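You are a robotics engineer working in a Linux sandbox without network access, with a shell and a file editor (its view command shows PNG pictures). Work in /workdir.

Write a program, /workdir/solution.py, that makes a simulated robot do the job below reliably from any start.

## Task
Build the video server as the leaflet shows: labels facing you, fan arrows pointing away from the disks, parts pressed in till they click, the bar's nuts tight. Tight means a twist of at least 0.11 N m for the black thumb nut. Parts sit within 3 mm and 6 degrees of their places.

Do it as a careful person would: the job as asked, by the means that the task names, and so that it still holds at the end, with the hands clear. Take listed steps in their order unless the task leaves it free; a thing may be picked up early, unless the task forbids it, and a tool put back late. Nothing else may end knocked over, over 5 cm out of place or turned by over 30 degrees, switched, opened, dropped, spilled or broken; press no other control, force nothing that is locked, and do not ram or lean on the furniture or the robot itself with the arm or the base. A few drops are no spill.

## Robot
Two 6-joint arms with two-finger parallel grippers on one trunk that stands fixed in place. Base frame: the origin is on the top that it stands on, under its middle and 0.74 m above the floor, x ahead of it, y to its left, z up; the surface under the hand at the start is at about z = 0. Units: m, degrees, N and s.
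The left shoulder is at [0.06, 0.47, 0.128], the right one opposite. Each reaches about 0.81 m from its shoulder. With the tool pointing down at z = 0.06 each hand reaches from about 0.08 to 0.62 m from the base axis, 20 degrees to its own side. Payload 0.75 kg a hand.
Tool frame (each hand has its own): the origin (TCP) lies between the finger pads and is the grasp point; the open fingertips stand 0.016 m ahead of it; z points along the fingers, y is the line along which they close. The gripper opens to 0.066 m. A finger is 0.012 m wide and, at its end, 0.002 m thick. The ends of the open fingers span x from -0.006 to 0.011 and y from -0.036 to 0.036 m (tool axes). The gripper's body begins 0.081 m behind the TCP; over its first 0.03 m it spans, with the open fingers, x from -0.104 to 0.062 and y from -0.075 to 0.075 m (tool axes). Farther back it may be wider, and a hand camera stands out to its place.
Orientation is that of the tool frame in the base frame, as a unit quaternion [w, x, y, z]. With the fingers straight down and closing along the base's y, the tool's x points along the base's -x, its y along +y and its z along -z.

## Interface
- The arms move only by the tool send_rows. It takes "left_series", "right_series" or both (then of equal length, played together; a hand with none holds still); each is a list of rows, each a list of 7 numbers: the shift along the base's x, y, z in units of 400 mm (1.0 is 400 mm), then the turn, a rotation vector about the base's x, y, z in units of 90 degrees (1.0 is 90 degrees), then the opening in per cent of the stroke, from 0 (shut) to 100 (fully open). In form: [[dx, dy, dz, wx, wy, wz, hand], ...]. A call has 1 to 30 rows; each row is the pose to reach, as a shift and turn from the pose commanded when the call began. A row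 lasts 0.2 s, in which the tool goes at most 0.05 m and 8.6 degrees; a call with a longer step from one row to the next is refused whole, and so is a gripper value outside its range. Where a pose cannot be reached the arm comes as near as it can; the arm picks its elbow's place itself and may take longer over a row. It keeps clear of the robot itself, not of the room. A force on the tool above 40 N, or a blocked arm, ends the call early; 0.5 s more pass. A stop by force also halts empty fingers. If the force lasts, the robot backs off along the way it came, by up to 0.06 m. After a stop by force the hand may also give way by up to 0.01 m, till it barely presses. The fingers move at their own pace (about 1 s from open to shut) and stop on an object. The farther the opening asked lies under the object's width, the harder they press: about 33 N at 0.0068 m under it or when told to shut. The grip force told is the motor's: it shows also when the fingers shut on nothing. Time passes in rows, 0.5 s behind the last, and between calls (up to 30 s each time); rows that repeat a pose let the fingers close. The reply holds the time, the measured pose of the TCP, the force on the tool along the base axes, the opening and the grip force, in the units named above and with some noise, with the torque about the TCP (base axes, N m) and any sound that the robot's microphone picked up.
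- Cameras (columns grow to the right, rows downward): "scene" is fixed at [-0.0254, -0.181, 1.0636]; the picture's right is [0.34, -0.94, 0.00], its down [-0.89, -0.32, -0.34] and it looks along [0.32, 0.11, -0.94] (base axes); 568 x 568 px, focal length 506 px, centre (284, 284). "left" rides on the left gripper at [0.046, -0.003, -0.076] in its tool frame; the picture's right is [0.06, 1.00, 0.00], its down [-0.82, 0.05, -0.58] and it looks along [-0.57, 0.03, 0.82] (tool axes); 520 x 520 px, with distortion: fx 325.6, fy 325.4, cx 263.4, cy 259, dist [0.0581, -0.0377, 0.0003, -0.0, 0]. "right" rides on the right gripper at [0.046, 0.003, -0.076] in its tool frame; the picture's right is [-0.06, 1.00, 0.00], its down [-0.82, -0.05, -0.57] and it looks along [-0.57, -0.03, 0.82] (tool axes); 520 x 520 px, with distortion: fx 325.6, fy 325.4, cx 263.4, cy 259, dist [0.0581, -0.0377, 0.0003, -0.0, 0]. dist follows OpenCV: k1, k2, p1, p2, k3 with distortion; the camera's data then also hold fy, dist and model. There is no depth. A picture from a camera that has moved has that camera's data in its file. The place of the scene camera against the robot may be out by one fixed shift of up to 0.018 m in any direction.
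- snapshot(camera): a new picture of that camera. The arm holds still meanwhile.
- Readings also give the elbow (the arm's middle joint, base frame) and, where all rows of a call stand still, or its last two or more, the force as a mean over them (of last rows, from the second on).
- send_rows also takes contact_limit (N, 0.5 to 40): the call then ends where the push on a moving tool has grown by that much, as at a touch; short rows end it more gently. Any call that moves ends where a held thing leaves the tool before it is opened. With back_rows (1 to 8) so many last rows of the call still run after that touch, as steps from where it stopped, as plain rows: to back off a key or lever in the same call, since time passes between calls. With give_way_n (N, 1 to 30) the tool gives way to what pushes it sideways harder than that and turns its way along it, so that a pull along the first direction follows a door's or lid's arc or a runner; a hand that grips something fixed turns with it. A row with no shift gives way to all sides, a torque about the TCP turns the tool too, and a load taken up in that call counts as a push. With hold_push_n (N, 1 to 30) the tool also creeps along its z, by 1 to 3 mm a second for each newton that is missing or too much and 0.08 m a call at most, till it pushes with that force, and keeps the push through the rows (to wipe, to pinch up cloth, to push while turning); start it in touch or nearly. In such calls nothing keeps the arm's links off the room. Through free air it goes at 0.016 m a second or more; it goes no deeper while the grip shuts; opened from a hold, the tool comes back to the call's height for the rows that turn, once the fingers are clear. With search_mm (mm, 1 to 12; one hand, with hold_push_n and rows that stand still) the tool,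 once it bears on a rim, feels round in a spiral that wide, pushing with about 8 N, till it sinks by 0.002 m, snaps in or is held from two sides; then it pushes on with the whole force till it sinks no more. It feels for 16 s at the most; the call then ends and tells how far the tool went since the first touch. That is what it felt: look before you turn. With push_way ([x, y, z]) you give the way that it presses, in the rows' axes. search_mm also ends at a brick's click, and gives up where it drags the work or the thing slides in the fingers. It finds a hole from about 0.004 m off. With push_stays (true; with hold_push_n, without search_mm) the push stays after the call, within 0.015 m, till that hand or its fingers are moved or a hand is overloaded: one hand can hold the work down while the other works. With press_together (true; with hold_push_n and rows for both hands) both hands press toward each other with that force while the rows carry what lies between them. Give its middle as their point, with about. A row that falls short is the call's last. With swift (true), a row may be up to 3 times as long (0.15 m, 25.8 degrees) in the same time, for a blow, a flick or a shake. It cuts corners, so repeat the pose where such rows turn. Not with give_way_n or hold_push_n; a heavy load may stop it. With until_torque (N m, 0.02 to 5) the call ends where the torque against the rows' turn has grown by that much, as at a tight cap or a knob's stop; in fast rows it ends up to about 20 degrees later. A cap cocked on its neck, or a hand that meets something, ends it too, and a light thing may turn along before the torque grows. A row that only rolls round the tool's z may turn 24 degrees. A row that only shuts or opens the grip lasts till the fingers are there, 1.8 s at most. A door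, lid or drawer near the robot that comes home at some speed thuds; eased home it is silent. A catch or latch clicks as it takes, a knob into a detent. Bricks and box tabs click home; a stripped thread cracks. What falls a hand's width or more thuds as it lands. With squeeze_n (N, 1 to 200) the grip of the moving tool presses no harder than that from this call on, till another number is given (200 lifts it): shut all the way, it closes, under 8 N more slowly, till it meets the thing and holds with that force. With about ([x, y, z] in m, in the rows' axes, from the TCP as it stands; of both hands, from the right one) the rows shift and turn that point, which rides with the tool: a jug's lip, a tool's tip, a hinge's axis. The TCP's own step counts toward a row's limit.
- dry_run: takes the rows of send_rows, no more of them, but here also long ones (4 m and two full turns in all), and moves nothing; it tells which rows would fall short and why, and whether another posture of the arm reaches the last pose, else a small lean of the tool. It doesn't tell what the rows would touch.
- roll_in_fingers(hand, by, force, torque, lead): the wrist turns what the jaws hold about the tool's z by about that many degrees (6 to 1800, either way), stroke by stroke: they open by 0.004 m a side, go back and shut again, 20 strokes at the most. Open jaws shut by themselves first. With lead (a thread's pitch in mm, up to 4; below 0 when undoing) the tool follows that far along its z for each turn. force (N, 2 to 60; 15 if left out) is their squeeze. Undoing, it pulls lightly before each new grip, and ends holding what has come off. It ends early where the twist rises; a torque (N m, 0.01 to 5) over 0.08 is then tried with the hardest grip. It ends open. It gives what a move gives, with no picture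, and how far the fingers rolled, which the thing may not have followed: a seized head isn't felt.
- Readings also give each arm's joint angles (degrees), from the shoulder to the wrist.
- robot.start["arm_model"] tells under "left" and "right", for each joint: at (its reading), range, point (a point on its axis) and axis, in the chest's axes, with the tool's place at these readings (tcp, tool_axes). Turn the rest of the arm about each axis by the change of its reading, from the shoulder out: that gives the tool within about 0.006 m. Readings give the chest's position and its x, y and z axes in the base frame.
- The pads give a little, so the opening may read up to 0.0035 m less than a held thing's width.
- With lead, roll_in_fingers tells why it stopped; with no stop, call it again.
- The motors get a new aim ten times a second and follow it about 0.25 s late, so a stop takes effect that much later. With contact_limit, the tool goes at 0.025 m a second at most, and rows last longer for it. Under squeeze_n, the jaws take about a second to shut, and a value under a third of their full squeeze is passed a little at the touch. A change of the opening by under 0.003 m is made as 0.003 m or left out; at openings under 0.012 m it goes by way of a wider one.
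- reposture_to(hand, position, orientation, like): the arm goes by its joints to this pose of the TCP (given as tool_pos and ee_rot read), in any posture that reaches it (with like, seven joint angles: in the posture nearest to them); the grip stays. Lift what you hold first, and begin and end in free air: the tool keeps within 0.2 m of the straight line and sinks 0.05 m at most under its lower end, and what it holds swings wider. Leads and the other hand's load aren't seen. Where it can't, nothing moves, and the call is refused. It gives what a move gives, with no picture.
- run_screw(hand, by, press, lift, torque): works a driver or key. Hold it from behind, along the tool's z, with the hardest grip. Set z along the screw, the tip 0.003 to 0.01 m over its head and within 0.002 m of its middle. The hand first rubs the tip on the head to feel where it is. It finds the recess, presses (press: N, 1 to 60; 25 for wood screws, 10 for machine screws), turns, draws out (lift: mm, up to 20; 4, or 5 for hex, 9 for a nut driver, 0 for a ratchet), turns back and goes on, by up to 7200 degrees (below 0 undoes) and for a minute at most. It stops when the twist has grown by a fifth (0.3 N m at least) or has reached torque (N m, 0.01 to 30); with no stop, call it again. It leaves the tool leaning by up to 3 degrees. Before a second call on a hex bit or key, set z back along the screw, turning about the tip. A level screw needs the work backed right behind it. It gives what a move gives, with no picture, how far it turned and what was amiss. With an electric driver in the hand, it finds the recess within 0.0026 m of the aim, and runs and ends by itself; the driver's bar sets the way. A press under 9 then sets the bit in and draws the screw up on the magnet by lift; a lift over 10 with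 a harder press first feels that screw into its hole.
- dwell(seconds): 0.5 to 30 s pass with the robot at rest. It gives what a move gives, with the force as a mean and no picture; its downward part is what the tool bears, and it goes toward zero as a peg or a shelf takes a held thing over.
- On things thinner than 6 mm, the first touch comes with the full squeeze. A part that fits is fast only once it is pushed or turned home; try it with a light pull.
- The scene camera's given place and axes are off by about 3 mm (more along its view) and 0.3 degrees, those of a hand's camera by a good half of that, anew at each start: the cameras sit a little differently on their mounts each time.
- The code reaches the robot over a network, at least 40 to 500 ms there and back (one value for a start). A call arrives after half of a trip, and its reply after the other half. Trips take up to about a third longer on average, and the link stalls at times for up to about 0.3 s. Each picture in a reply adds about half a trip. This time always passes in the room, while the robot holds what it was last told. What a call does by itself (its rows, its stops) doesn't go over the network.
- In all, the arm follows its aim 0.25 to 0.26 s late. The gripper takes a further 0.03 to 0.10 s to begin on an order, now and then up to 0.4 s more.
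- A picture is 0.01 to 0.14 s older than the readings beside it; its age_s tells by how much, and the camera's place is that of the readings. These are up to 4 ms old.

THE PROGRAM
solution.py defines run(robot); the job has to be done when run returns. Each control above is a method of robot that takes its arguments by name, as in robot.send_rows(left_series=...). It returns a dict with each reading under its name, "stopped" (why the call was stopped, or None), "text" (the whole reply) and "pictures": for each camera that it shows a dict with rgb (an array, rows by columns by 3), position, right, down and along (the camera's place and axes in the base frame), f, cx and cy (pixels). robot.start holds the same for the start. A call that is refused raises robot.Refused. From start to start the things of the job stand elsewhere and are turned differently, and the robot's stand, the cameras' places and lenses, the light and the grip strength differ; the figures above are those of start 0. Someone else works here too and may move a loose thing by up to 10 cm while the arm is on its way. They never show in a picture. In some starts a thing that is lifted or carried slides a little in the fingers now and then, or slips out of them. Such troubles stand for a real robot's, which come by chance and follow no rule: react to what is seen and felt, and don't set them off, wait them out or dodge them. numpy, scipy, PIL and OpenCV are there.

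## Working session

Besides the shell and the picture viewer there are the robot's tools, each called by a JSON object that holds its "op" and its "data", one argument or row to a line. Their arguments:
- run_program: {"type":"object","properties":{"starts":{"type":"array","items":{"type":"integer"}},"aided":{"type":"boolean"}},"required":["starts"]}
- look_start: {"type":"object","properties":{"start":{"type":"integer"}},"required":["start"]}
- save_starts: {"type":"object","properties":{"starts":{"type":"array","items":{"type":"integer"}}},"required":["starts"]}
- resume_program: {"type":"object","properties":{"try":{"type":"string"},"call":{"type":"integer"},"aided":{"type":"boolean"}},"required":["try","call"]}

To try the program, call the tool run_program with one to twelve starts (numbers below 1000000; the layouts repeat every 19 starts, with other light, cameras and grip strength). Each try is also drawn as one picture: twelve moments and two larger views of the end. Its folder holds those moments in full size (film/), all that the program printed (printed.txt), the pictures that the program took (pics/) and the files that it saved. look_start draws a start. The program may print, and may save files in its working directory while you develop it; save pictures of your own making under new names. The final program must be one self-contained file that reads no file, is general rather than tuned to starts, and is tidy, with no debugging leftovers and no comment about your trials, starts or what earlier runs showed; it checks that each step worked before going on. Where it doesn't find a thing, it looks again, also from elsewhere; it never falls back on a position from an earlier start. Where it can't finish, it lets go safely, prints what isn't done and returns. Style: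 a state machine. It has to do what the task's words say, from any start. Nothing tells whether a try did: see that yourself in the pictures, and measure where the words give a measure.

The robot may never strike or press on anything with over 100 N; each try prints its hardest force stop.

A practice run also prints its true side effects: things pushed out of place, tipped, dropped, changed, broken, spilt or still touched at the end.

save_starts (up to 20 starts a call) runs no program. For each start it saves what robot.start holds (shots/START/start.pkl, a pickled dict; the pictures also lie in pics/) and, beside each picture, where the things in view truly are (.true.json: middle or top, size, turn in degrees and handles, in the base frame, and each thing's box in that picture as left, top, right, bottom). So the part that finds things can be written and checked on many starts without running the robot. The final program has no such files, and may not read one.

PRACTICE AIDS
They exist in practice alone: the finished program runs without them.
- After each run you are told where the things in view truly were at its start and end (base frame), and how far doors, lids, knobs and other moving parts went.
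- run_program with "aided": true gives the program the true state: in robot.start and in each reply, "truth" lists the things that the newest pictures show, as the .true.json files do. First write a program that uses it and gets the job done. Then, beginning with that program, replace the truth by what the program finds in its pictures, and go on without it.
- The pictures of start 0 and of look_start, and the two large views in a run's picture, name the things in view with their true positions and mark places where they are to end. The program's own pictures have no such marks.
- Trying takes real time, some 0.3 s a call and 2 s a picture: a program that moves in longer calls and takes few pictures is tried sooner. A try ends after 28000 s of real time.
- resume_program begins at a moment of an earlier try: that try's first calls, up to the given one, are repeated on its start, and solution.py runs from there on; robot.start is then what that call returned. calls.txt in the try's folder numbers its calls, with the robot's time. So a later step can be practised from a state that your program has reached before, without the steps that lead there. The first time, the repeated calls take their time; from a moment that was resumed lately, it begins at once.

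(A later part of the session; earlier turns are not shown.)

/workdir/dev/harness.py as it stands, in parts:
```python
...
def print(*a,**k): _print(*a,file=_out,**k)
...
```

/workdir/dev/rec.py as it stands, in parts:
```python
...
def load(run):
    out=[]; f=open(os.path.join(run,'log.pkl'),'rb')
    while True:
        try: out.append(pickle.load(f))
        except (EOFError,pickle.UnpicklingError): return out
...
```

```bash
cd /workdir && cat dev/harness.py dev/lib.py dev/rec.py dev/fake.py dev/t_survey.py dev/t_phys2.py mont.py
```

```text
import sys,time,pickle,traceback; sys.path.insert(0,'/workdir/dev')
exec(open('/workdir/dev/lib.py').read())
from rec import Rec
_out=open('out.txt','w',buffering=1); _print=print
def print(*a,**k): _print(*a,file=_out,**k)
def extra(r): return [l for l in r['text'].split('\n') if not l.startswith(('left_','right_','chest','time_s','left joints','right joints'))]
_n=[0]
def shot(view,name,bodies=None,**k):
    _n[0]+=1; cv2.imwrite('o%03d_%s.jpg'%(_n[0],name),overlay(view,view.scene(bodies or []),bodies or view.scenery,label=name,**k),[1,90])
def guarded(f):
    def run(robot):
        try: f(Rec(robot))
        except Exception: print(traceback.format_exc()); _print('EXC',traceback.format_exc()[-300:])
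    return run
def truth(start=None):
    """true parts in the kit frame: list of (name, centre, yaw, tilt)"""
    import json,glob
    if start is None: start=int(os.getcwd().split('start')[-1]) if 'start' in os.getcwd() else 1
    T=[]
    for f in glob.glob(f'/workdir/shots/{start%19}/pics/*.true.json'):
        for t in json.load(open(f))['things']:
            c=np.array(t['centre'])*1e3
            if not any(n==t['name'] and norm(c-d)<3 for n,d,*_ in T): T.append((t['name'],c,t.get('yaw'),t.get('tilt')))
    o=[c for n,c,*_ in T if n=='disk clamp bar'][0]-[10,205,20]; o[2]=0
    return [(n,c-o,y,t) for n,c,y,t in T]
import glob as _g
for _f in sorted(_g.glob('/workdir/src/*.py')): exec(compile(open(_f).read(),_f,'exec'))
np.set_printoptions(suppress=True,precision=2,linewidth=170)
def render(view,scene,step=1):
    u,v=np.meshgrid(np.arange(0,view.size[0],step),np.arange(0,view.size[1],step))
    d,h,c=view.cast(scene,view.slopes(np.stack([u,v],-1).reshape(-1,2)))
    return np.nan_to_num(c.reshape(u.shape+(3,)),nan=60).clip(0,255).astype(np.uint8)
def overlay(view,scene,bodies=None,scale=2,crop=None,gamma=0.6,label=None):
    im=cv2.resize(view.rgb,None,fx=scale,fy=scale,interpolation=cv2.INTER_CUBIC); im=np.ascontiguousarray((255*(im/255.)**gamma).astype(np.uint8)[...,::-1])
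    e=Edges(view,scene,scene if bodies is None else bodies,np.zeros(3),most=4000)
    if e.count:
        l=e.likeness_at(np.zeros((1,6)))[:,0]
        for p,a in zip(e.image_points,l): cv2.circle(im,tuple((((p+.5)*scale-.5)*8).astype(int)),7,(0,255,255) if a>0.55 else (0,0,255),-1,cv2.LINE_AA,3)
    if crop is not None:
        c,h=crop; c=view.project(np.array(c,float)); im=cv2.getRectSubPix(im,(int(2*h*scale),)*2,tuple(((c+.5)*scale-.5).tolist()))
    im=np.ascontiguousarray(im[::-1,::-1])
    if label: cv2.putText(im,str(label),(2,14),0,.5,(255,0,255))
    return im
def sheet(ims,cols,path='/workdir/v/a.png'):
    ims=list(ims)
    while len(ims)%cols: ims.append(np.zeros_like(ims[0]))
    cv2.imwrite(path,np.vstack([np.hstack(ims[i:i+cols]) for i in range(0,len(ims),cols)]))
import pickle,time,cv2,os,numpy as np
class Rec:
    """Wraps the robot and logs every call."""
    def __init__(s,robot):
        s.r=robot; s.Refused=robot.Refused; s.start=robot.start; s.n=0; s.note=None
        s.f=open('log.pkl','wb'); s.save('start',{},robot.start,0)
    def save(s,name,k,r,dt):
        d=dict(r); d['pictures']={c:{a:b for a,b in p.items() if a!='rgb'} for c,p in r.get('pictures',{}).items()}
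        for c,p in r.get('pictures',{}).items(): d['pictures'][c]['png']=cv2.imencode('.png',p['rgb'])[1]
        pickle.dump(dict(n=s.n,name=name,args=k,reply=d,dt=dt,note=s.note),s.f); s.f.flush()
    def __getattr__(s,name):
        def call(**k):
            t=time.time(); r=getattr(s.r,name)(**k)
            if name!='dry_run': s.n+=1
            s.save(name,k,r,time.time()-t); return r
        return call
def load(run):
    out=[]; f=open(os.path.join(run,'log.pkl'),'rb')
    while True:
        try: out.append(pickle.load(f))
        except (EOFError,pickle.UnpicklingError): return out
def rgb(p): return cv2.imdecode(p['png'],1)
"""A crude stand-in for the robot (kinematics and rendered pictures), to catch plain bugs."""
import pickle
class Fake:
    class Refused(Exception): pass
    def __init__(s,start=0,kit=(285,-20),bodies=None):
        s.start=pickle.load(open(f'/workdir/shots/{start}/start.pkl','rb')); s.last=dict(s.start); s.t=0; s.base=shift(-kit[0],-kit[1],0); s.cmd={}; s.mount={}; s.w={}
        s.bodies=bodies if bodies is not None else [Body(KIT,np.eye(4)),Body(LEAFLET,LEAFLET_PLACE)]
        for side in ('left','right'):
            w,x,y,z=s.start[side+'_ee_rot']; T=shift(*1000*np.array(s.start[side+'_tool_pos'])); T[:3,:3]=Rotation.from_quat([x,y,z,w]).as_matrix()
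            s.cmd[side]=T; s.mount[side]=inv(T)@camera_pose(s.start['pictures'][side]); s.w[side]=66.
    def reply(s):
        r=dict(s.last,pictures={},stopped=None,text='',time_s=round(s.t,1))
        for side,T in s.cmd.items():
            x,y,z,w=Rotation.from_matrix(T[:3,:3]).as_quat(); r[side+'_tool_pos']=list(T[:3,3]/1000); r[side+'_ee_rot']=[w,x,y,z]; r[side+'_width']=s.w[side]/1000
        return r
    def send_rows(s,**k):
        for side in s.cmd:
            rows=k.get(side+'_series')
            if not rows: continue
            assert len(rows)<=30
            P=[s.cmd[side]]+[nudged(s.cmd[side],np.array(r[:6])*np.repeat([400,90],3)) for r in rows]
            for a,b in zip(P,P[1:]): g=gap_between(a,b); assert g[0]<50 and g[1]<8.6,g
            s.cmd[side]=P[-1]; s.w[side]=rows[-1][6]*.66; s.t+=.2*len(rows)+.6
        return s.reply()
    def reposture_to(s,hand,position,orientation):
        w,x,y,z=orientation; T=shift(*1000*np.array(position)); T[:3,:3]=Rotation.from_quat([x,y,z,w]).as_matrix(); s.cmd[hand]=T; s.t+=.85; return s.reply()
    def snapshot(s,camera):
        p=dict(s.start['pictures'][camera]); C=s.cmd[camera]@s.mount[camera]
        p.update(position=list(C[:3,3]/1000),right=list(C[:3,0]),down=list(C[:3,1]),along=list(C[:3,2]))
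        v=View(p,s.base@C); p['rgb']=cv2.GaussianBlur(render(v,s.bodies+[Body(Shape(finger_solids(s.w[camera],BLACK)),s.base@s.cmd[camera])]),(0,0),.7); s.t+=.3
        return dict(pictures={camera:p},stopped=None,text='')
    def roll_in_fingers(s,**k): return dict(s.reply(),text='tight')
import sys,time,pickle; sys.path.insert(0,'/workdir/dev')
exec(open('/workdir/dev/lib.py').read())
from rec import Rec
SURVEY={'right':[(130,-120),(130,30),(-200,-30),(-200,-250),(-60,-290),(-50,-420),(120,-420),(260,-330),(90,-260)],
        'left':[(130,120),(260,280),(130,330),(20,290),(-110,330),(-200,200)]}
def run(robot):
    robot=Rec(robot); w=World(); arms={s:Arm(robot,s,w) for s in ('left','right')}; out={}
    arms['left'].travel(Arm.HOME)
    for s in ('right','left'):
        a=arms[s]; t=time.process_time(); V=[a.find_kit()]; print(s,'kit',V[0].fit.share,a.calibration.values,'cpu %.2f'%(time.process_time()-t))
        for x,y in SURVEY[s]:
            t=time.process_time()
            try: q=a.vantage(np.array([x,y,10.]),290); a.travel(q)
            except Trouble as e: print(x,y,e); continue
            v=a.look(); V.append(v)
            print(x,y,'q',a.q,'miss',a.q-q,'share %.2f n %d'%(v.fit.share,v.fit.count),v.fit.step,'t',a.reply['time_s'],'cpu %.2f'%(time.process_time()-t))
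        f=a.find_fingers(V); print('fingers',f.share,f.step,a.calibration.values)
        a.travel(Arm.HOME)
        out[s]=dict(cal=a.calibration.values,base=a.calibration.base,cov=a.calibration.covariance,mount=a.mount,given=a.given_mount,first_base=a.calibration.first_base,
                    views=[dict(pose=v.pose,q=v.q,png=cv2.imencode('.png',v.rgb)[1],f=v.focal,c=v.centre,lens=v.lens,share=v.fit.share,cam=a.calibration.camera(v.q)) for v in V])
    pickle.dump(out,open('survey.pkl','wb'))
exec(open('/workdir/dev/harness.py').read())
class Kind:
    def __init__(s,shape): s.shape=shape; s.skin=skin(shape.solids,5)
class Part(Body):
    def __init__(s,name,shape,pose): s.name=name; s.kind=Kind(shape); s.shape=shape; s.pose=pose
def setup(robot,sides,pts):
    w=World(); arms={s:Arm(robot,s,w) for s in ('left','right')}
    for s in arms: arms[s].travel(Arm.HOME)
    for s in sides:
        a=arms[s]; V=[a.find_kit()]
        for x,y in pts[s]: a.travel(a.vantage(np.array([x,y,10.]),260)); V.append(a.look())
        f=a.find_fingers(V); print(s,'fingers',f.share,f.step); a.travel(Arm.HOME)
    w.hazards=[]
    return w,arms
def say(a,tag,goal=None):
    print('  %-8s t=%.1f'%(tag,a.reply['time_s']),'' if goal is None else step_between(goal,a.pose),'F',a.force,'w %.1f g %.0f'%(a.width,a.reply[a.side+'_finger_force']),[e[-75:] for e in extra(a.reply)])
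def choose(a,part,seat,grips,relief,opening):
    best=None
    for g in grips:
        q=a.joints(np.array([part.pose@g,shift(z=60)@part.pose@g,seat@g,shift(z=70)@seat@g]))
        c=np.abs(q[:,5]).max() +500*(~relief.admits(np.array([part.pose@g,seat@g]),opening,TIGHT)).sum() if (a.slack(q)>0).all() else 1e9
        if best is None or c<best[0]: best=c,g
    print('   grip cost',best[0]); return best[1]

def pick(a,part,g,opening,lift,prior,weight=0):
    a.opening=66; Q=a.joints(np.array([part.pose@g@shift(z=-h) for h in (55,70,90,110,130)])); a.travel(Q[a.clear(Q,a.world.relief()).argmax()]); v=a.look()
    f=align([v],[part],part.pose[:3,3].copy(),prior); print(part.name,'kit %.2f %d'%(v.fit.share,v.fit.count),v.fit.step,'part %.2f %d'%(f.share,f.count),f.step,part.pose[:3,3]); shot(v,part.name+'_pre')
    a.grip(opening); goal=part.pose@g; a.slide(goal); say(a,'down',goal); before=a.pose
    a.grip(0); say(a,'shut',goal); part.in_hand=inv(a.pose)@part.pose; a.load=part; print('  in hand',step_between(inv(g),part.in_hand))
    part.in_hand[1,3]=inv(g)[1,3]; a.lag.weight=weight
    up=shift(z=lift)@a.pose; a.slide(up,free=False,contact_limit=25); say(a,'lift',up); inhand(a,part,'lift')
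def inhand(a,part,tag):
    v=a.look(); part.pose=a.pose@part.in_hand; R=np.kron(np.eye(2),a.pose[:3,:3]); b=Body(part.shape,part.pose.copy()); v.scenery=[x for x in v.scenery if x is not part]
    f=align([v],[b],a.pose[:3,3].copy(),R@spread(2,.5,2,1.5,3,1.5)@R.T); sd=np.sqrt(np.diag(inv(R.T@f.information@R+1e-3*np.eye(6))))
    print('  inhand',tag,'kit %.2f %d'%(v.fit.share,v.fit.count),v.fit.step,'part %.2f %d'%(f.share,f.count),R.T@f.step,'sd',sd); v.scenery.append(b); shot(v,part.name+'_'+tag)

def insert(a,part,seat,entry,opening,force=30):
    T=lambda h: shift(z=h)@seat@inv(part.in_hand)
    a.travel(a.joints(T(max(entry+15,0)+50))); a.slide(T(entry+10)); say(a,'over',T(entry+10)); inhand(a,part,'over')
    a.settle_at(T(entry+3)); say(a,'aim',T(entry+3))
    if part.name.startswith('nut'):
        a.push(5); say(a,'touch',T(0)); inhand(a,part,'touch')
        for k in range(5):
            a.read(a.robot.roll_in_fingers(hand=a.side,by=1800 if k else 360,force=15,torque=0.16,lead=0.8)); a.aim=None; say(a,'roll',T(0)); print(extra(a.reply))
            if k==0: v=a.look(); shot(v,'nut_roll')
            if 'tight' in a.reply['text'] or 'twist' in a.reply['text'] or 'torque' in a.reply['text']: break
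        a.opening=a.width
    else:
        a.push(10,search_mm=4); say(a,'search',T(0))
        if force and step_between(T(0),a.pose)[2]<5:
            for F in (15,20,25,30):
                if a.sounds: break
                a.push(F,1.0); say(a,'push%d'%F,T(0))
        a.sounds=[]
        a.sync(a.lag.aim(a.q)); say(a,'sync',T(0)); inhand(a,part,'in')
        a.grip(opening); say(a,'open',T(0))
    part.pose=seat.copy(); a.load=None; a.lag.weight=0
    a.slide(shift(z=50)@a.pose,free=False); a.grip(66); v=a.look()
    f=align([v],[part],part.pose[:3,3].copy(),spread(1,1,3,2,2,2)); print('  seated part %.2f %d'%(f.share,f.count),f.step); shot(v,part.name+'_done')
def down(z,yaws=(90,-90),x=3.0): return [shift(0,0,z+16)@rz(a)@shift(x=x)@ry(180) for a in yaws]
@guarded
def run(robot):
    w,A=setup(robot,('right','left'),{'right':[(0,-280),(0,-90)],'left':[(0,280),(0,84)]})
    P=lambda n,s,*p: w.parts.append(Part(n,s,shift(*p))) or w.parts[-1]
    mem=[P('mem%d'%k,MEMORY,*r,23) for k,r in enumerate(MEMORY_RACKS)]; card=P('card',CARD,*CARD_RACK,34); bar=P('bar',BAR,*BAR_RACK,20); sink=P('sink',SINK,130,-205,22)
    disks={n:P(n,DISKS[n],*r,46.3) for n,r in zip(('green','red','blue','yellow'),DISK_RACKS)}
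    TR=truth(); tight=spread(.2,.3,.2,.3,.2,.2); loose=spread(2,2,.3,.3,.3,2)
    fans=[P('fan%d'%c[0],FAN,*c) for n,c,y,t in TR if n=='case fan' and c[2]>35]; power=[P('power',POWER,*c) for n,c,y,t in TR if n=='power module' and c[2]>29]
    nuts=[P('nut%d'%c[0],NUT,*c) for n,c,y,t in TR if n=='black thumb nut']
    jobs=[('right',sink,shift(CPU_X,PCB_Y,34.9),down(0),52,30,5,loose,0),
          ('right',mem[0],shift(MEMORY_XS[0],PCB_Y,PCB+15),down(6),12,35,17,tight,30),('right',mem[1],shift(MEMORY_XS[1],PCB_Y,PCB+15),down(-2),12,35,17,tight,30),
          ('right',card,shift(CARD_X,PCB_Y,PCB+26),down(8),14,35,17,tight,30)]
    jobs+=[('right',p,shift(POWER_X,PCB_Y,PCB+23),down(5),35,35,10,loose,30) for p in power]
    jobs+=[('right',p,shift(x,FAN_Y,FLOOR+30),down(12,(0,180)),35,35,15,loose,30) for p,x in zip(fans,FAN_XS)]
    jobs+=[('left',disks[n],shift(x,DISK_Y,PCB+38),down(38-d),23,35,38,tight,30) for n,x,d in zip(('red','yellow'),DISK_XS,(14,18))]
    jobs+=[('left',bar,shift(0,DISK_Y,POST_TOP+3),down(-2.5,(0,180)),28,35,14,tight,0)]
    jobs+=[('left',p,shift(x,DISK_Y,POST_TOP+12),down(-4,range(0,360,30),0),30,35,8,loose,0) for p,x in zip(nuts,(-STUD_X,STUD_X))]
    for side,part,seat,grips,opening,lift,entry,prior,force in jobs:
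        a=A[side]
        if side=='left' and norm(A['right'].q-Arm.HOME)>5: A['right'].travel(Arm.HOME)
        try:
            g=choose(a,part,seat,grips,w.relief(part),opening); pick(a,part,g,opening,lift,prior,2*(part in disks.values())); insert(a,part,seat,entry,opening,force)
        except Trouble as e:
            print('TROUBLE',e); a.grip(opening); a.load=None; a.slide(shift(z=60)@a.pose,free=False)
import sys
from PIL import Image, ImageDraw
# usage: mont.py out cols scale rot files...
out,cols,scale,rot=sys.argv[1],int(sys.argv[2]),float(sys.argv[3]),int(sys.argv[4]); fs=sys.argv[5:]
ims=[]
for f in fs:
    im=Image.open(f).convert('RGB')
    if rot: im=im.rotate(rot)
    im=im.resize((int(im.width*scale),int(im.height*scale)),Image.LANCZOS)
    ImageDraw.Draw(im).text((3,3),f.split('/')[-1],fill=(255,255,0)); ims.append(im)
w=max(i.width for i in ims);h=max(i.height for i in ims)
W=Image.new('RGB',(w*cols,h*((len(ims)+cols-1)//cols)))
for i,im in enumerate(ims): W.paste(im,(w*(i%cols),h*(i//cols)))
W.save(out)
```

```bash
cd /workdir && tail -40 runs/010_start12/out.txt | cut -c1-260; echo; tail -32 runs/010_start1/out.txt | cut -c1-260; ls runs/010_start12; ls shots/0
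```

```text
  inhand lift kit 0.42 42 [-0.09  0.06 -0.05  0.01  0.02 -0.01] part 0.87 37 [ 1.02  0.06 -1.45  0.4  -2.73 -0.02] sd [ 0.42  1.54  0.63  1.87  0.95 31.58]
  over     t=356.8 [ 0.07 -0.1   1.24 -0.06 -0.09 -0.15] F [-0.2 -1.6  5. ] w 18.3 g 33 []
  inhand over kit 0.81 281 [-0.1   0.4   0.18  0.04  0.    0.01] part 0.96 37 [ 0.86  0.05 -1.36  0.34 -2.1  -0.02] sd [ 0.43  1.54  0.66  1.76  0.99 31.58]
  aim      t=358.5 [ 0.46  0.48  0.38 -0.24 -0.16  0.06] F [ 0.7 -1.5  4.5] w 18.3 g 32 []
  touch    t=359.8 [ 0.14  0.23  3.57 -0.25 -0.16  0.04] F [ 2.  -4.6  8.7] w 18.3 g 33 []
  inhand touch kit 0.81 266 [ 0.06  0.46  0.2   0.04 -0.04  0.02] part 0.97 37 [ 0.73 -0.15 -1.28 -0.07 -1.98  0.06] sd [ 0.42  1.54  0.63  1.73  0.96 31.58]
  roll     t=448.9 [   3.17   -3.62   27.13    0.68    1.07 -141.17] F [ 0.4 -1.1 -3.5] w 65.5 g 0 ['changed by as much as was asked; the commanded pose is now the measured one', 'fingers rolled: 227.0', 'strokes: 6']
['stopped: the force on the tool changed by as much as was asked; the commanded pose is now the measured one', 'fingers rolled: 227.0', 'strokes: 6']
  roll     t=454.5 [   3.4    -2.89   28.6     0.75    1.35 -141.11] F [ 0.1  2.2 -4.3] w 0.0 g 26 ['fingers rolled: 0.0', 'strokes: 0', 'stopped: the jaws are shut, and hold nothing']
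['fingers rolled: 0.0', 'strokes: 0', 'stopped: the jaws are shut, and hold nothing']
  roll     t=456.7 [   3.4    -2.99   28.9     0.72    1.21 -141.23] F [-0.6  2.2 -2.8] w 0.0 g 25 ['fingers rolled: 0.0', 'strokes: 0', 'stopped: the jaws are shut, and hold nothing']
['fingers rolled: 0.0', 'strokes: 0', 'stopped: the jaws are shut, and hold nothing']
  roll     t=458.9 [   3.4    -3.29   29.01    0.72    1.21 -141.22] F [-0.6  0.4 -2. ] w 0.0 g 26 ['fingers rolled: 0.0', 'strokes: 0', 'stopped: the jaws are shut, and hold nothing']
['fingers rolled: 0.0', 'strokes: 0', 'stopped: the jaws are shut, and hold nothing']
  roll     t=461.1 [   3.4    -3.39   29.21    0.72    1.21 -141.22] F [ 0.   0.6 -1.6] w 0.0 g 26 ['fingers rolled: 0.0', 'strokes: 0', 'stopped: the jaws are shut, and hold nothing']
['fingers rolled: 0.0', 'strokes: 0', 'stopped: the jaws are shut, and hold nothing']
  seated part 0.93 60 [ 0.63 -0.09  5.82 -0.14 -0.37 -0.22]
   grip cost 14.988124429811968
nut-201 kit 0.77 529 [-0.09  0.26 -0.06 -0.05 -0.01  0.03] part 0.98 60 [ 0.35 -0.32  0.2   0.   -0.02  0.74] [-200.65  204.68    6.2 ]
  down     t=475.0 [-0.71 -1.89  2.32 -0.44 -0.02 -0.36] F [-0.4 -2.   5.6] w 30.0 g 0 []
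  shut     t=476.1 [-0.72 -1.3   1.51 -0.34 -0.07 -0.2 ] F [-1.5  1.7  5.4] w 18.3 g 33 []
  in hand [ 0.83  1.31  1.5  -0.12  0.33 -0.2 ]
  lift     t=478.9 [-1.4   0.74 -1.54  0.36 -0.13  0.09] F [-0.4 -0.4 -7.8] w 18.3 g 33 []
  inhand lift kit 0.63 298 [-0.34  0.15 -0.08 -0.07  0.04  0.03] part 0.88 39 [ 0.93 -0.13 -0.85 -0.36 -1.63 -0.02] sd [ 0.43  0.48  0.65  1.47  0.98 31.62]
  over     t=485.6 [-1.03 -1.01 -0.99  0.02 -0.17 -0.11] F [ 19.2 -21.8   4.1] w 18.3 g 33 []
  inhand over kit 0.65 432 [-0.03  0.34 -0.41  0.05  0.04  0.  ] part 0.76 39 [ 0.47  0.46 -0.33  0.91 -1.03  0.05] sd [ 0.45  0.5   0.69  1.56  1.01 31.62]
  aim      t=488.6 [-0.21 -0.73 -0.04 -0.07 -0.06 -0.03] F [ 2.5 -3.  -5.1] w 18.3 g 33 []
  touch    t=489.9 [ 0.23 -0.66  7.5  -0.34 -0.3  -0.14] F [ 15.  -16.5   3.3] w 18.3 g 33 []
  inhand touch kit 0.66 397 [-0.01  0.19 -0.28  0.02  0.06  0.01] part 0.87 39 [ 0.53  0.06 -0.73 -0.16 -0.19  0.01] sd [ 0.44  0.49  0.66  1.54  1.02 31.62]
  roll     t=532.2 [  -1.54    1.27   -2.13    1.11   -0.9  -163.26] F [-7.6  9.   0.3] w 19.1 g 13 ['fingers rolled: 193.0', 'strokes: 5', 'stopped: the arm has no room for the strokes']
['fingers rolled: 193.0', 'strokes: 5', 'stopped: the arm has no room for the strokes']
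  roll     t=557.4 [   0.91    1.     -3.51    2.3    -1.33 -152.54] F [ 14.3 -15.1   3. ] w 21.8 g 16 ['fingers rolled: 3.0', 'strokes: 3', 'stopped: the arm has no room for the strokes']
['fingers rolled: 3.0', 'strokes: 3', 'stopped: the arm has no room for the strokes']
  roll     t=595.7 [   0.18   -0.47   -1.75    2.02   -0.92 -155.54] F [ 1.5 -2.3  0.6] w 19.1 g 16 ['fingers rolled: 32.0', 'strokes: 3', 'stopped: the arm has no room for the strokes']
['fingers rolled: 32.0', 'strokes: 3', 'stopped: the arm has no room for the strokes']
  roll     t=620.8 [   0.09   -0.61   -1.35    2.41   -0.37 -163.91] F [ 8.4 -8.9  3.2] w 19.1 g 12 ['fingers rolled: 3.0', 'strokes: 3', 'stopped: the arm has no room for the strokes']
['fingers rolled: 3.0', 'strokes: 3', 'stopped: the arm has no room for the strokes']
  roll     t=646.2 [   1.62   -2.18   -5.31    4.4    -0.58 -164.16] F [-0.8  0.6  0.8] w 18.3 g 15 ['fingers rolled: 3.0', 'strokes: 3', 'stopped: the arm has no room for the strokes']
['fingers rolled: 3.0', 'strokes: 3', 'stopped: the arm has no room for the strokes']
  seated part 0.81 57 [-0.38 -0.3   4.7   0.45 -0.3   0.07]

  roll     t=455.5 [   0.01   -1.53    2.61    1.58    0.93 -178.63] F [ 1.6 -3.6  2.3] w 65.7 g 0 ['fingers rolled: 360.0', 'strokes: 4']
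['fingers rolled: 360.0', 'strokes: 4']
  roll     t=537.1 [  0.19  -0.6    0.31  -2.74  -2.26 172.39] F [1.4 0.1 1.7] w 66.0 g 0 ['fingers rolled: 147.0', 'strokes: 4']
['fingers rolled: 147.0', 'strokes: 4']
  roll     t=624.4 [   1.04   -0.83   -1.23    3.34    2.57 -159.82] F [ 0.9 -1.6  5.6] w 18.3 g 29 ['fingers rolled: 125.0', 'strokes: 5', 'stopped: the arm has no room for the strokes']
['fingers rolled: 125.0', 'strokes: 5', 'stopped: the arm has no room for the strokes']
  roll     t=706.6 [   1.32   -0.06   -8.2     4.28    3.87 -163.56] F [ 3.5 -4.8  1.7] w 65.6 g 0 ['fingers rolled: 103.0', 'strokes: 4', 'stopped: the twist at the wrist rose to the torque asked for']
['fingers rolled: 103.0', 'strokes: 4', 'stopped: the twist at the wrist rose to the torque asked for']
  seated part 0.96 60 [ 1.15 -0.47  5.48  0.12  0.57 -0.37]
   grip cost 518.8380798986237
nut-86 kit 0.91 181 [-0.24  0.23  0.85 -0.07 -0.05 -0.02] part 0.97 58 [-0.54  0.4   0.13 -0.03 -0.07  0.12] [-86.54 347.4   14.13]
  down     t=720.8 [-0.48 -0.18 -0.67  0.17  0.33 -0.04] F [-0.9  0.7  3.7] w 29.6 g 0 []
  shut     t=721.8 [-0.48 -0.18 -0.77  0.17  0.33 -0.04] F [0.1 0.2 3.9] w 18.1 g 29 []
  in hand [-0.4   0.4  -0.77 -0.02 -0.37 -0.04]
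  lift     t=724.5 [-0.84  0.05  0.83 -0.13 -0.04 -0.62] F [-1.2 -1.  -7. ] w 18.1 g 29 []
  inhand lift kit 0.86 76 [-0.06  0.09  0.13 -0.01 -0.02  0.02] part 0.62 38 [ 0.77 -0.24 -0.46 -0.48 -3.   -0.02] sd [ 0.49  0.29  0.66  2.57  1.17 31.55]
  over     t=730.8 [-0.24 -0.18  0.33  0.12 -0.01 -0.16] F [ 18.6 -21.4   2.9] w 18.1 g 29 []
  inhand over kit 0.48 449 [-0.07  0.36 -0.07 -0.01  0.04  0.06] part 0.89 37 [ 0.11  0.08 -0.24  0.3  -1.09 -0.  ] sd [ 0.38  0.26  0.58  1.59  0.96 31.62]
  aim      t=732.4 [-0.23 -0.39  1.71  0.09 -0.16 -0.19] F [ 18.2 -20.6   3.3] w 18.1 g 29 []
  touch    t=733.6 [-0.11 -0.31  5.42 -0.02 -0.13 -0.05] F [ 15.1 -18.5   3.1] w 18.1 g 29 []
  inhand touch kit 0.47 425 [ 0.11  0.33 -0.09  0.01  0.04  0.04] part 0.85 37 [ 0.43  0.07 -0.3   0.37 -1.86  0.01] sd [ 0.36  0.28  0.57  1.87  0.9  31.61]
  roll     t=763.5 [  -1.42   -0.49    2.27   -0.58    0.36 -165.47] F [ 13.2 -15.8   7.9] w 18.8 g 13 ['fingers rolled: 173.0', 'strokes: 5', 'stopped: the arm has no room for the strokes']
['fingers rolled: 173.0', 'strokes: 5', 'stopped: the arm has no room for the strokes']
  roll     t=790.1 [ -2.38   1.01   2.95   0.91  -1.   176.31] F [ 7.4 -7.5  5.3] w 19.0 g 14 ['fingers rolled: 3.0', 'strokes: 3', 'stopped: the arm has no room for the strokes']
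['fingers rolled: 3.0', 'strokes: 3', 'stopped: the arm has no room for the strokes']
  roll     t=814.6 [ -1.54   0.92   0.77  -0.55  -1.77 165.34] F [ 9.7 -9.   4.1] w 19.2 g 14 ['fingers rolled: 3.0', 'strokes: 3', 'stopped: the arm has no room for the strokes']
['fingers rolled: 3.0', 'strokes: 3', 'stopped: the arm has no room for the strokes']
  roll     t=839.7 [ -1.94   0.94   0.01  -1.4   -2.4  165.23] F [0.7 0.6 0.5] w 19.2 g 13 ['fingers rolled: 3.0', 'strokes: 3', 'stopped: the arm has no room for the strokes']
['fingers rolled: 3.0', 'strokes: 3', 'stopped: the arm has no room for the strokes']
  roll     t=864.1 [ -2.05   1.35   2.39  -1.64  -2.68 164.97] F [ 12.4 -13.8   7.1] w 19.2 g 13 ['fingers rolled: 3.0', 'strokes: 3', 'stopped: the arm has no room for the strokes']
['fingers rolled: 3.0', 'strokes: 3', 'stopped: the arm has no room for the strokes']
  seated part 0.80 56 [ 0.13 -0.84  5.85  0.37  0.17  0.15]
calls.txt
film
film.png
log.pkl
o001_sink_pre.jpg
o002_sink_lift.jpg
o003_sink_over.jpg
o004_sink_in.jpg
o005_sink_done.jpg
o006_mem0_pre.jpg
o007_mem0_lift.jpg
o008_mem0_over.jpg
o009_mem0_in.jpg
o010_mem0_done.jpg
o011_mem1_pre.jpg
o012_mem1_lift.jpg
o013_mem1_over.jpg
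o014_mem1_in.jpg
o015_mem1_done.jpg
o016_card_pre.jpg
o017_card_lift.jpg
o018_card_over.jpg
o019_card_in.jpg
o020_card_done.jpg
o021_power_pre.jpg
o022_power_lift.jpg
o023_power_over.jpg
o024_power_in.jpg
o025_power_done.jpg
o026_red_pre.jpg
o027_red_lift.jpg
o028_red_over.jpg
o029_red_in.jpg
o030_red_done.jpg
o031_yellow_pre.jpg
o032_yellow_lift.jpg
o033_yellow_over.jpg
o034_yellow_in.jpg
o035_yellow_done.jpg
o036_bar_pre.jpg
o037_bar_lift.jpg
o038_bar_over.jpg
o039_bar_in.jpg
o040_bar_done.jpg
o041_nut124_pre.jpg
o042_nut124_lift.jpg
o043_nut124_over.jpg
o044_nut124_touch.jpg
o045_nut_roll.jpg
o046_nut124_done.jpg
o047_nut-201_pre.jpg
o048_nut-201_lift.jpg
o049_nut-201_over.jpg
o050_nut-201_touch.jpg
o051_nut_roll.jpg
o052_nut-201_done.jpg
out.txt
pics
printed.txt
solution.py
pics
start.pkl
```

```bash
cd /workdir && ls shots/0/pics start0/pics; python -c "
import json
d=json.load(open('shots/0/pics/000_scene.true.json'))
print(d.keys())
for k,v in d.items():
    if k!='things': print(k,v)
for t in d['things']: print(t)
" | cut -c1-330
```

```text
shots/0/pics:
000_left.json
000_left.png
000_left.true.json
000_right.json
000_right.png
000_right.true.json
000_scene.json
000_scene.png
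000_scene.true.json

start0/pics:
000_left.json
000_left.png
000_right.json
000_right.png
000_scene.json
000_scene.png
dict_keys(['time_s', 'things'])
time_s 0.0
{'name': 'disk clamp bar', 'centre': [0.295, 0.185, 0.02], 'size': [0.018, 0.186, 0.006], 'yaw': -90.0, 'tilt': 0, 'foot_top_z': [0.017, 0.023], 'box': [164, 224, 205, 300]}
{'name': 'heat sink', 'centre': [0.415, -0.225, 0.022], 'size': [0.086, 0.04, 0.028], 'yaw': -90.0, 'tilt': 0, 'foot_top_z': [0.008, 0.036], 'box': [357, 264, 376, 283]}
{'name': 'red disk drive', 'centre': [0.28, 0.285, 0.046], 'size': [0.1, 0.015, 0.076], 'yaw': -90.0, 'tilt': 0, 'foot_top_z': [0.009, 0.084], 'box': [110, 231, 162, 262]}
{'name': 'yellow disk drive', 'centre': [0.37, 0.285, 0.046], 'size': [0.1, 0.015, 0.076], 'yaw': -90.0, 'tilt': 0, 'foot_top_z': [0.009, 0.084], 'box': [129, 196, 179, 227]}
{'name': 'green disk drive', 'centre': [0.235, 0.285, 0.046], 'size': [0.1, 0.015, 0.076], 'yaw': -90.0, 'tilt': 0, 'foot_top_z': [0.009, 0.084], 'box': [101, 249, 153, 280]}
{'name': 'blue disk drive', 'centre': [0.325, 0.285, 0.046], 'size': [0.1, 0.015, 0.076], 'yaw': -90.0, 'tilt': 0, 'foot_top_z': [0.009, 0.084], 'box': [120, 213, 170, 244]}
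{'name': 'black thumb nut', 'centre': [0.439, -0.023, 0.014], 'size': [0.02, 0.019, 0.012], 'yaw': -28.0, 'tilt': 0, 'foot_top_z': [0.008, 0.02]}
{'name': 'case fan', 'centre': [0.213, -0.406, 0.019], 'size': [0.025, 0.06, 0.06], 'yaw': -90.0, 'tilt': 104, 'foot_top_z': [0.0, 0.039], 'box': [415, 369, 434, 405]}
{'name': 'push pin', 'centre': [0.484, -0.299, 0.007], 'size': [0.013, 0.013, 0.021], 'yaw': 161.0, 'tilt': 90, 'foot_top_z': [0.0, 0.013], 'box': [413, 253, 421, 262]}
{'name': 'black thumb nut', 'centre': [0.559, 0.246, 0.006], 'size': [0.02, 0.019, 0.012], 'yaw': -2.0, 'tilt': 0, 'foot_top_z': [0.0, 0.012], 'box': [202, 156, 211, 165]}
{'name': 'case fan', 'centre': [0.559, -0.351, 0.013], 'size': [0.025, 0.06, 0.06], 'yaw': 64.0, 'tilt': 90, 'foot_top_z': [0.0, 0.025], 'box': [428, 217, 468, 255]}
{'name': 'push pin', 'centre': [0.431, -0.145, 0.015], 'size': [0.013, 0.013, 0.021], 'yaw': -70.0, 'tilt': 90, 'foot_top_z': [0.006, 0.024]}
{'name': 'memory module', 'centre': [0.23, -0.325, 0.023], 'size': [0.068, 0.004, 0.03], 'yaw': -90.0, 'tilt': 0, 'foot_top_z': [0.008, 0.038], 'box': [383, 359, 408, 372]}
{'name': 'memory module', 'centre': [0.272, -0.325, 0.023], 'size': [0.068, 0.004, 0.03], 'yaw': -90.0, 'tilt': 0, 'foot_top_z': [0.008, 0.038], 'box': [388, 340, 410, 352]}
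{'name': 'camera power card', 'centre': [0.317, -0.33, 0.034], 'size': [0.092, 0.01, 0.052], 'yaw': -90.0, 'tilt': 0, 'foot_top_z': [0.008, 0.06], 'box': [391, 316, 406, 329]}
{'name': 'power module', 'centre': [0.44, -0.479, 0.013], 'size': [0.092, 0.026, 0.046], 'yaw': -112.0, 'tilt': 90, 'foot_top_z': [0.0, 0.026], 'box': [467, 279, 518, 324]}
```

```bash
cd /workdir && python mont.py v/a.png 3 0.5 0 runs/010_start1/o04[2-9]*.jpg runs/010_start1/o05*.jpg; ls runs/010_start1 | tail -20; cat runs/010_start1/calls.txt | tail -60 | cut -c1-150
```

```text
o042_bar_lift.jpg
o043_bar_over.jpg
o044_bar_in.jpg
o045_bar_done.jpg
o046_nut160_pre.jpg
o047_nut160_lift.jpg
o048_nut160_over.jpg
o049_nut160_touch.jpg
o050_nut_roll.jpg
o051_nut160_done.jpg
o052_nut-86_pre.jpg
o053_nut-86_lift.jpg
o054_nut-86_over.jpg
o055_nut-86_touch.jpg
o056_nut_roll.jpg
o057_nut-86_done.jpg
out.txt
pics
printed.txt
solution.py
175 331.2 s send_rows
176 332.3 s send_rows
177 335.2 s send_rows
178 335.4 s snapshot
179 338.4 s send_rows
180 340.4 s send_rows
181 340.6 s snapshot
182 342.1 s send_rows
183 360.3 s send_rows
184 361.2 s reposture_to
185 361.3 s snapshot
186 363.0 s send_rows
187 365.0 s send_rows
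188 366.2 s send_rows
189 366.4 s snapshot
190 369.5 s send_rows
191 369.6 s snapshot
192 371.2 s send_rows
193 373.3 s send_rows
194 374.5 s send_rows
195 377.7 s send_rows
196 377.8 s snapshot
197 381.1 s send_rows
198 383.1 s send_rows
199 383.2 s snapshot
200 384.7 s send_rows
201 385.9 s send_rows
202 386.0 s snapshot
203 455.5 s roll_in_fingers
204 455.7 s snapshot
205 537.1 s roll_in_fingers
206 624.4 s roll_in_fingers
207 706.6 s roll_in_fingers
208 707.5 s reposture_to
209 709.5 s send_rows
210 710.3 s send_rows
211 710.5 s snapshot
212 717.0 s send_rows
213 717.1 s snapshot
214 718.7 s send_rows
215 720.8 s send_rows
216 721.8 s send_rows
217 724.5 s send_rows
218 724.7 s snapshot
219 728.7 s send_rows
220 730.8 s send_rows
221 730.9 s snapshot
222 732.4 s send_rows
223 733.6 s send_rows
224 733.7 s snapshot
225 763.5 s roll_in_fingers
226 763.6 s snapshot
227 790.1 s roll_in_fingers
228 814.6 s roll_in_fingers
229 839.7 s roll_in_fingers
230 864.1 s roll_in_fingers
231 865.0 s reposture_to
232 867.0 s send_rows
233 869.0 s send_rows
234 869.1 s snapshot
```

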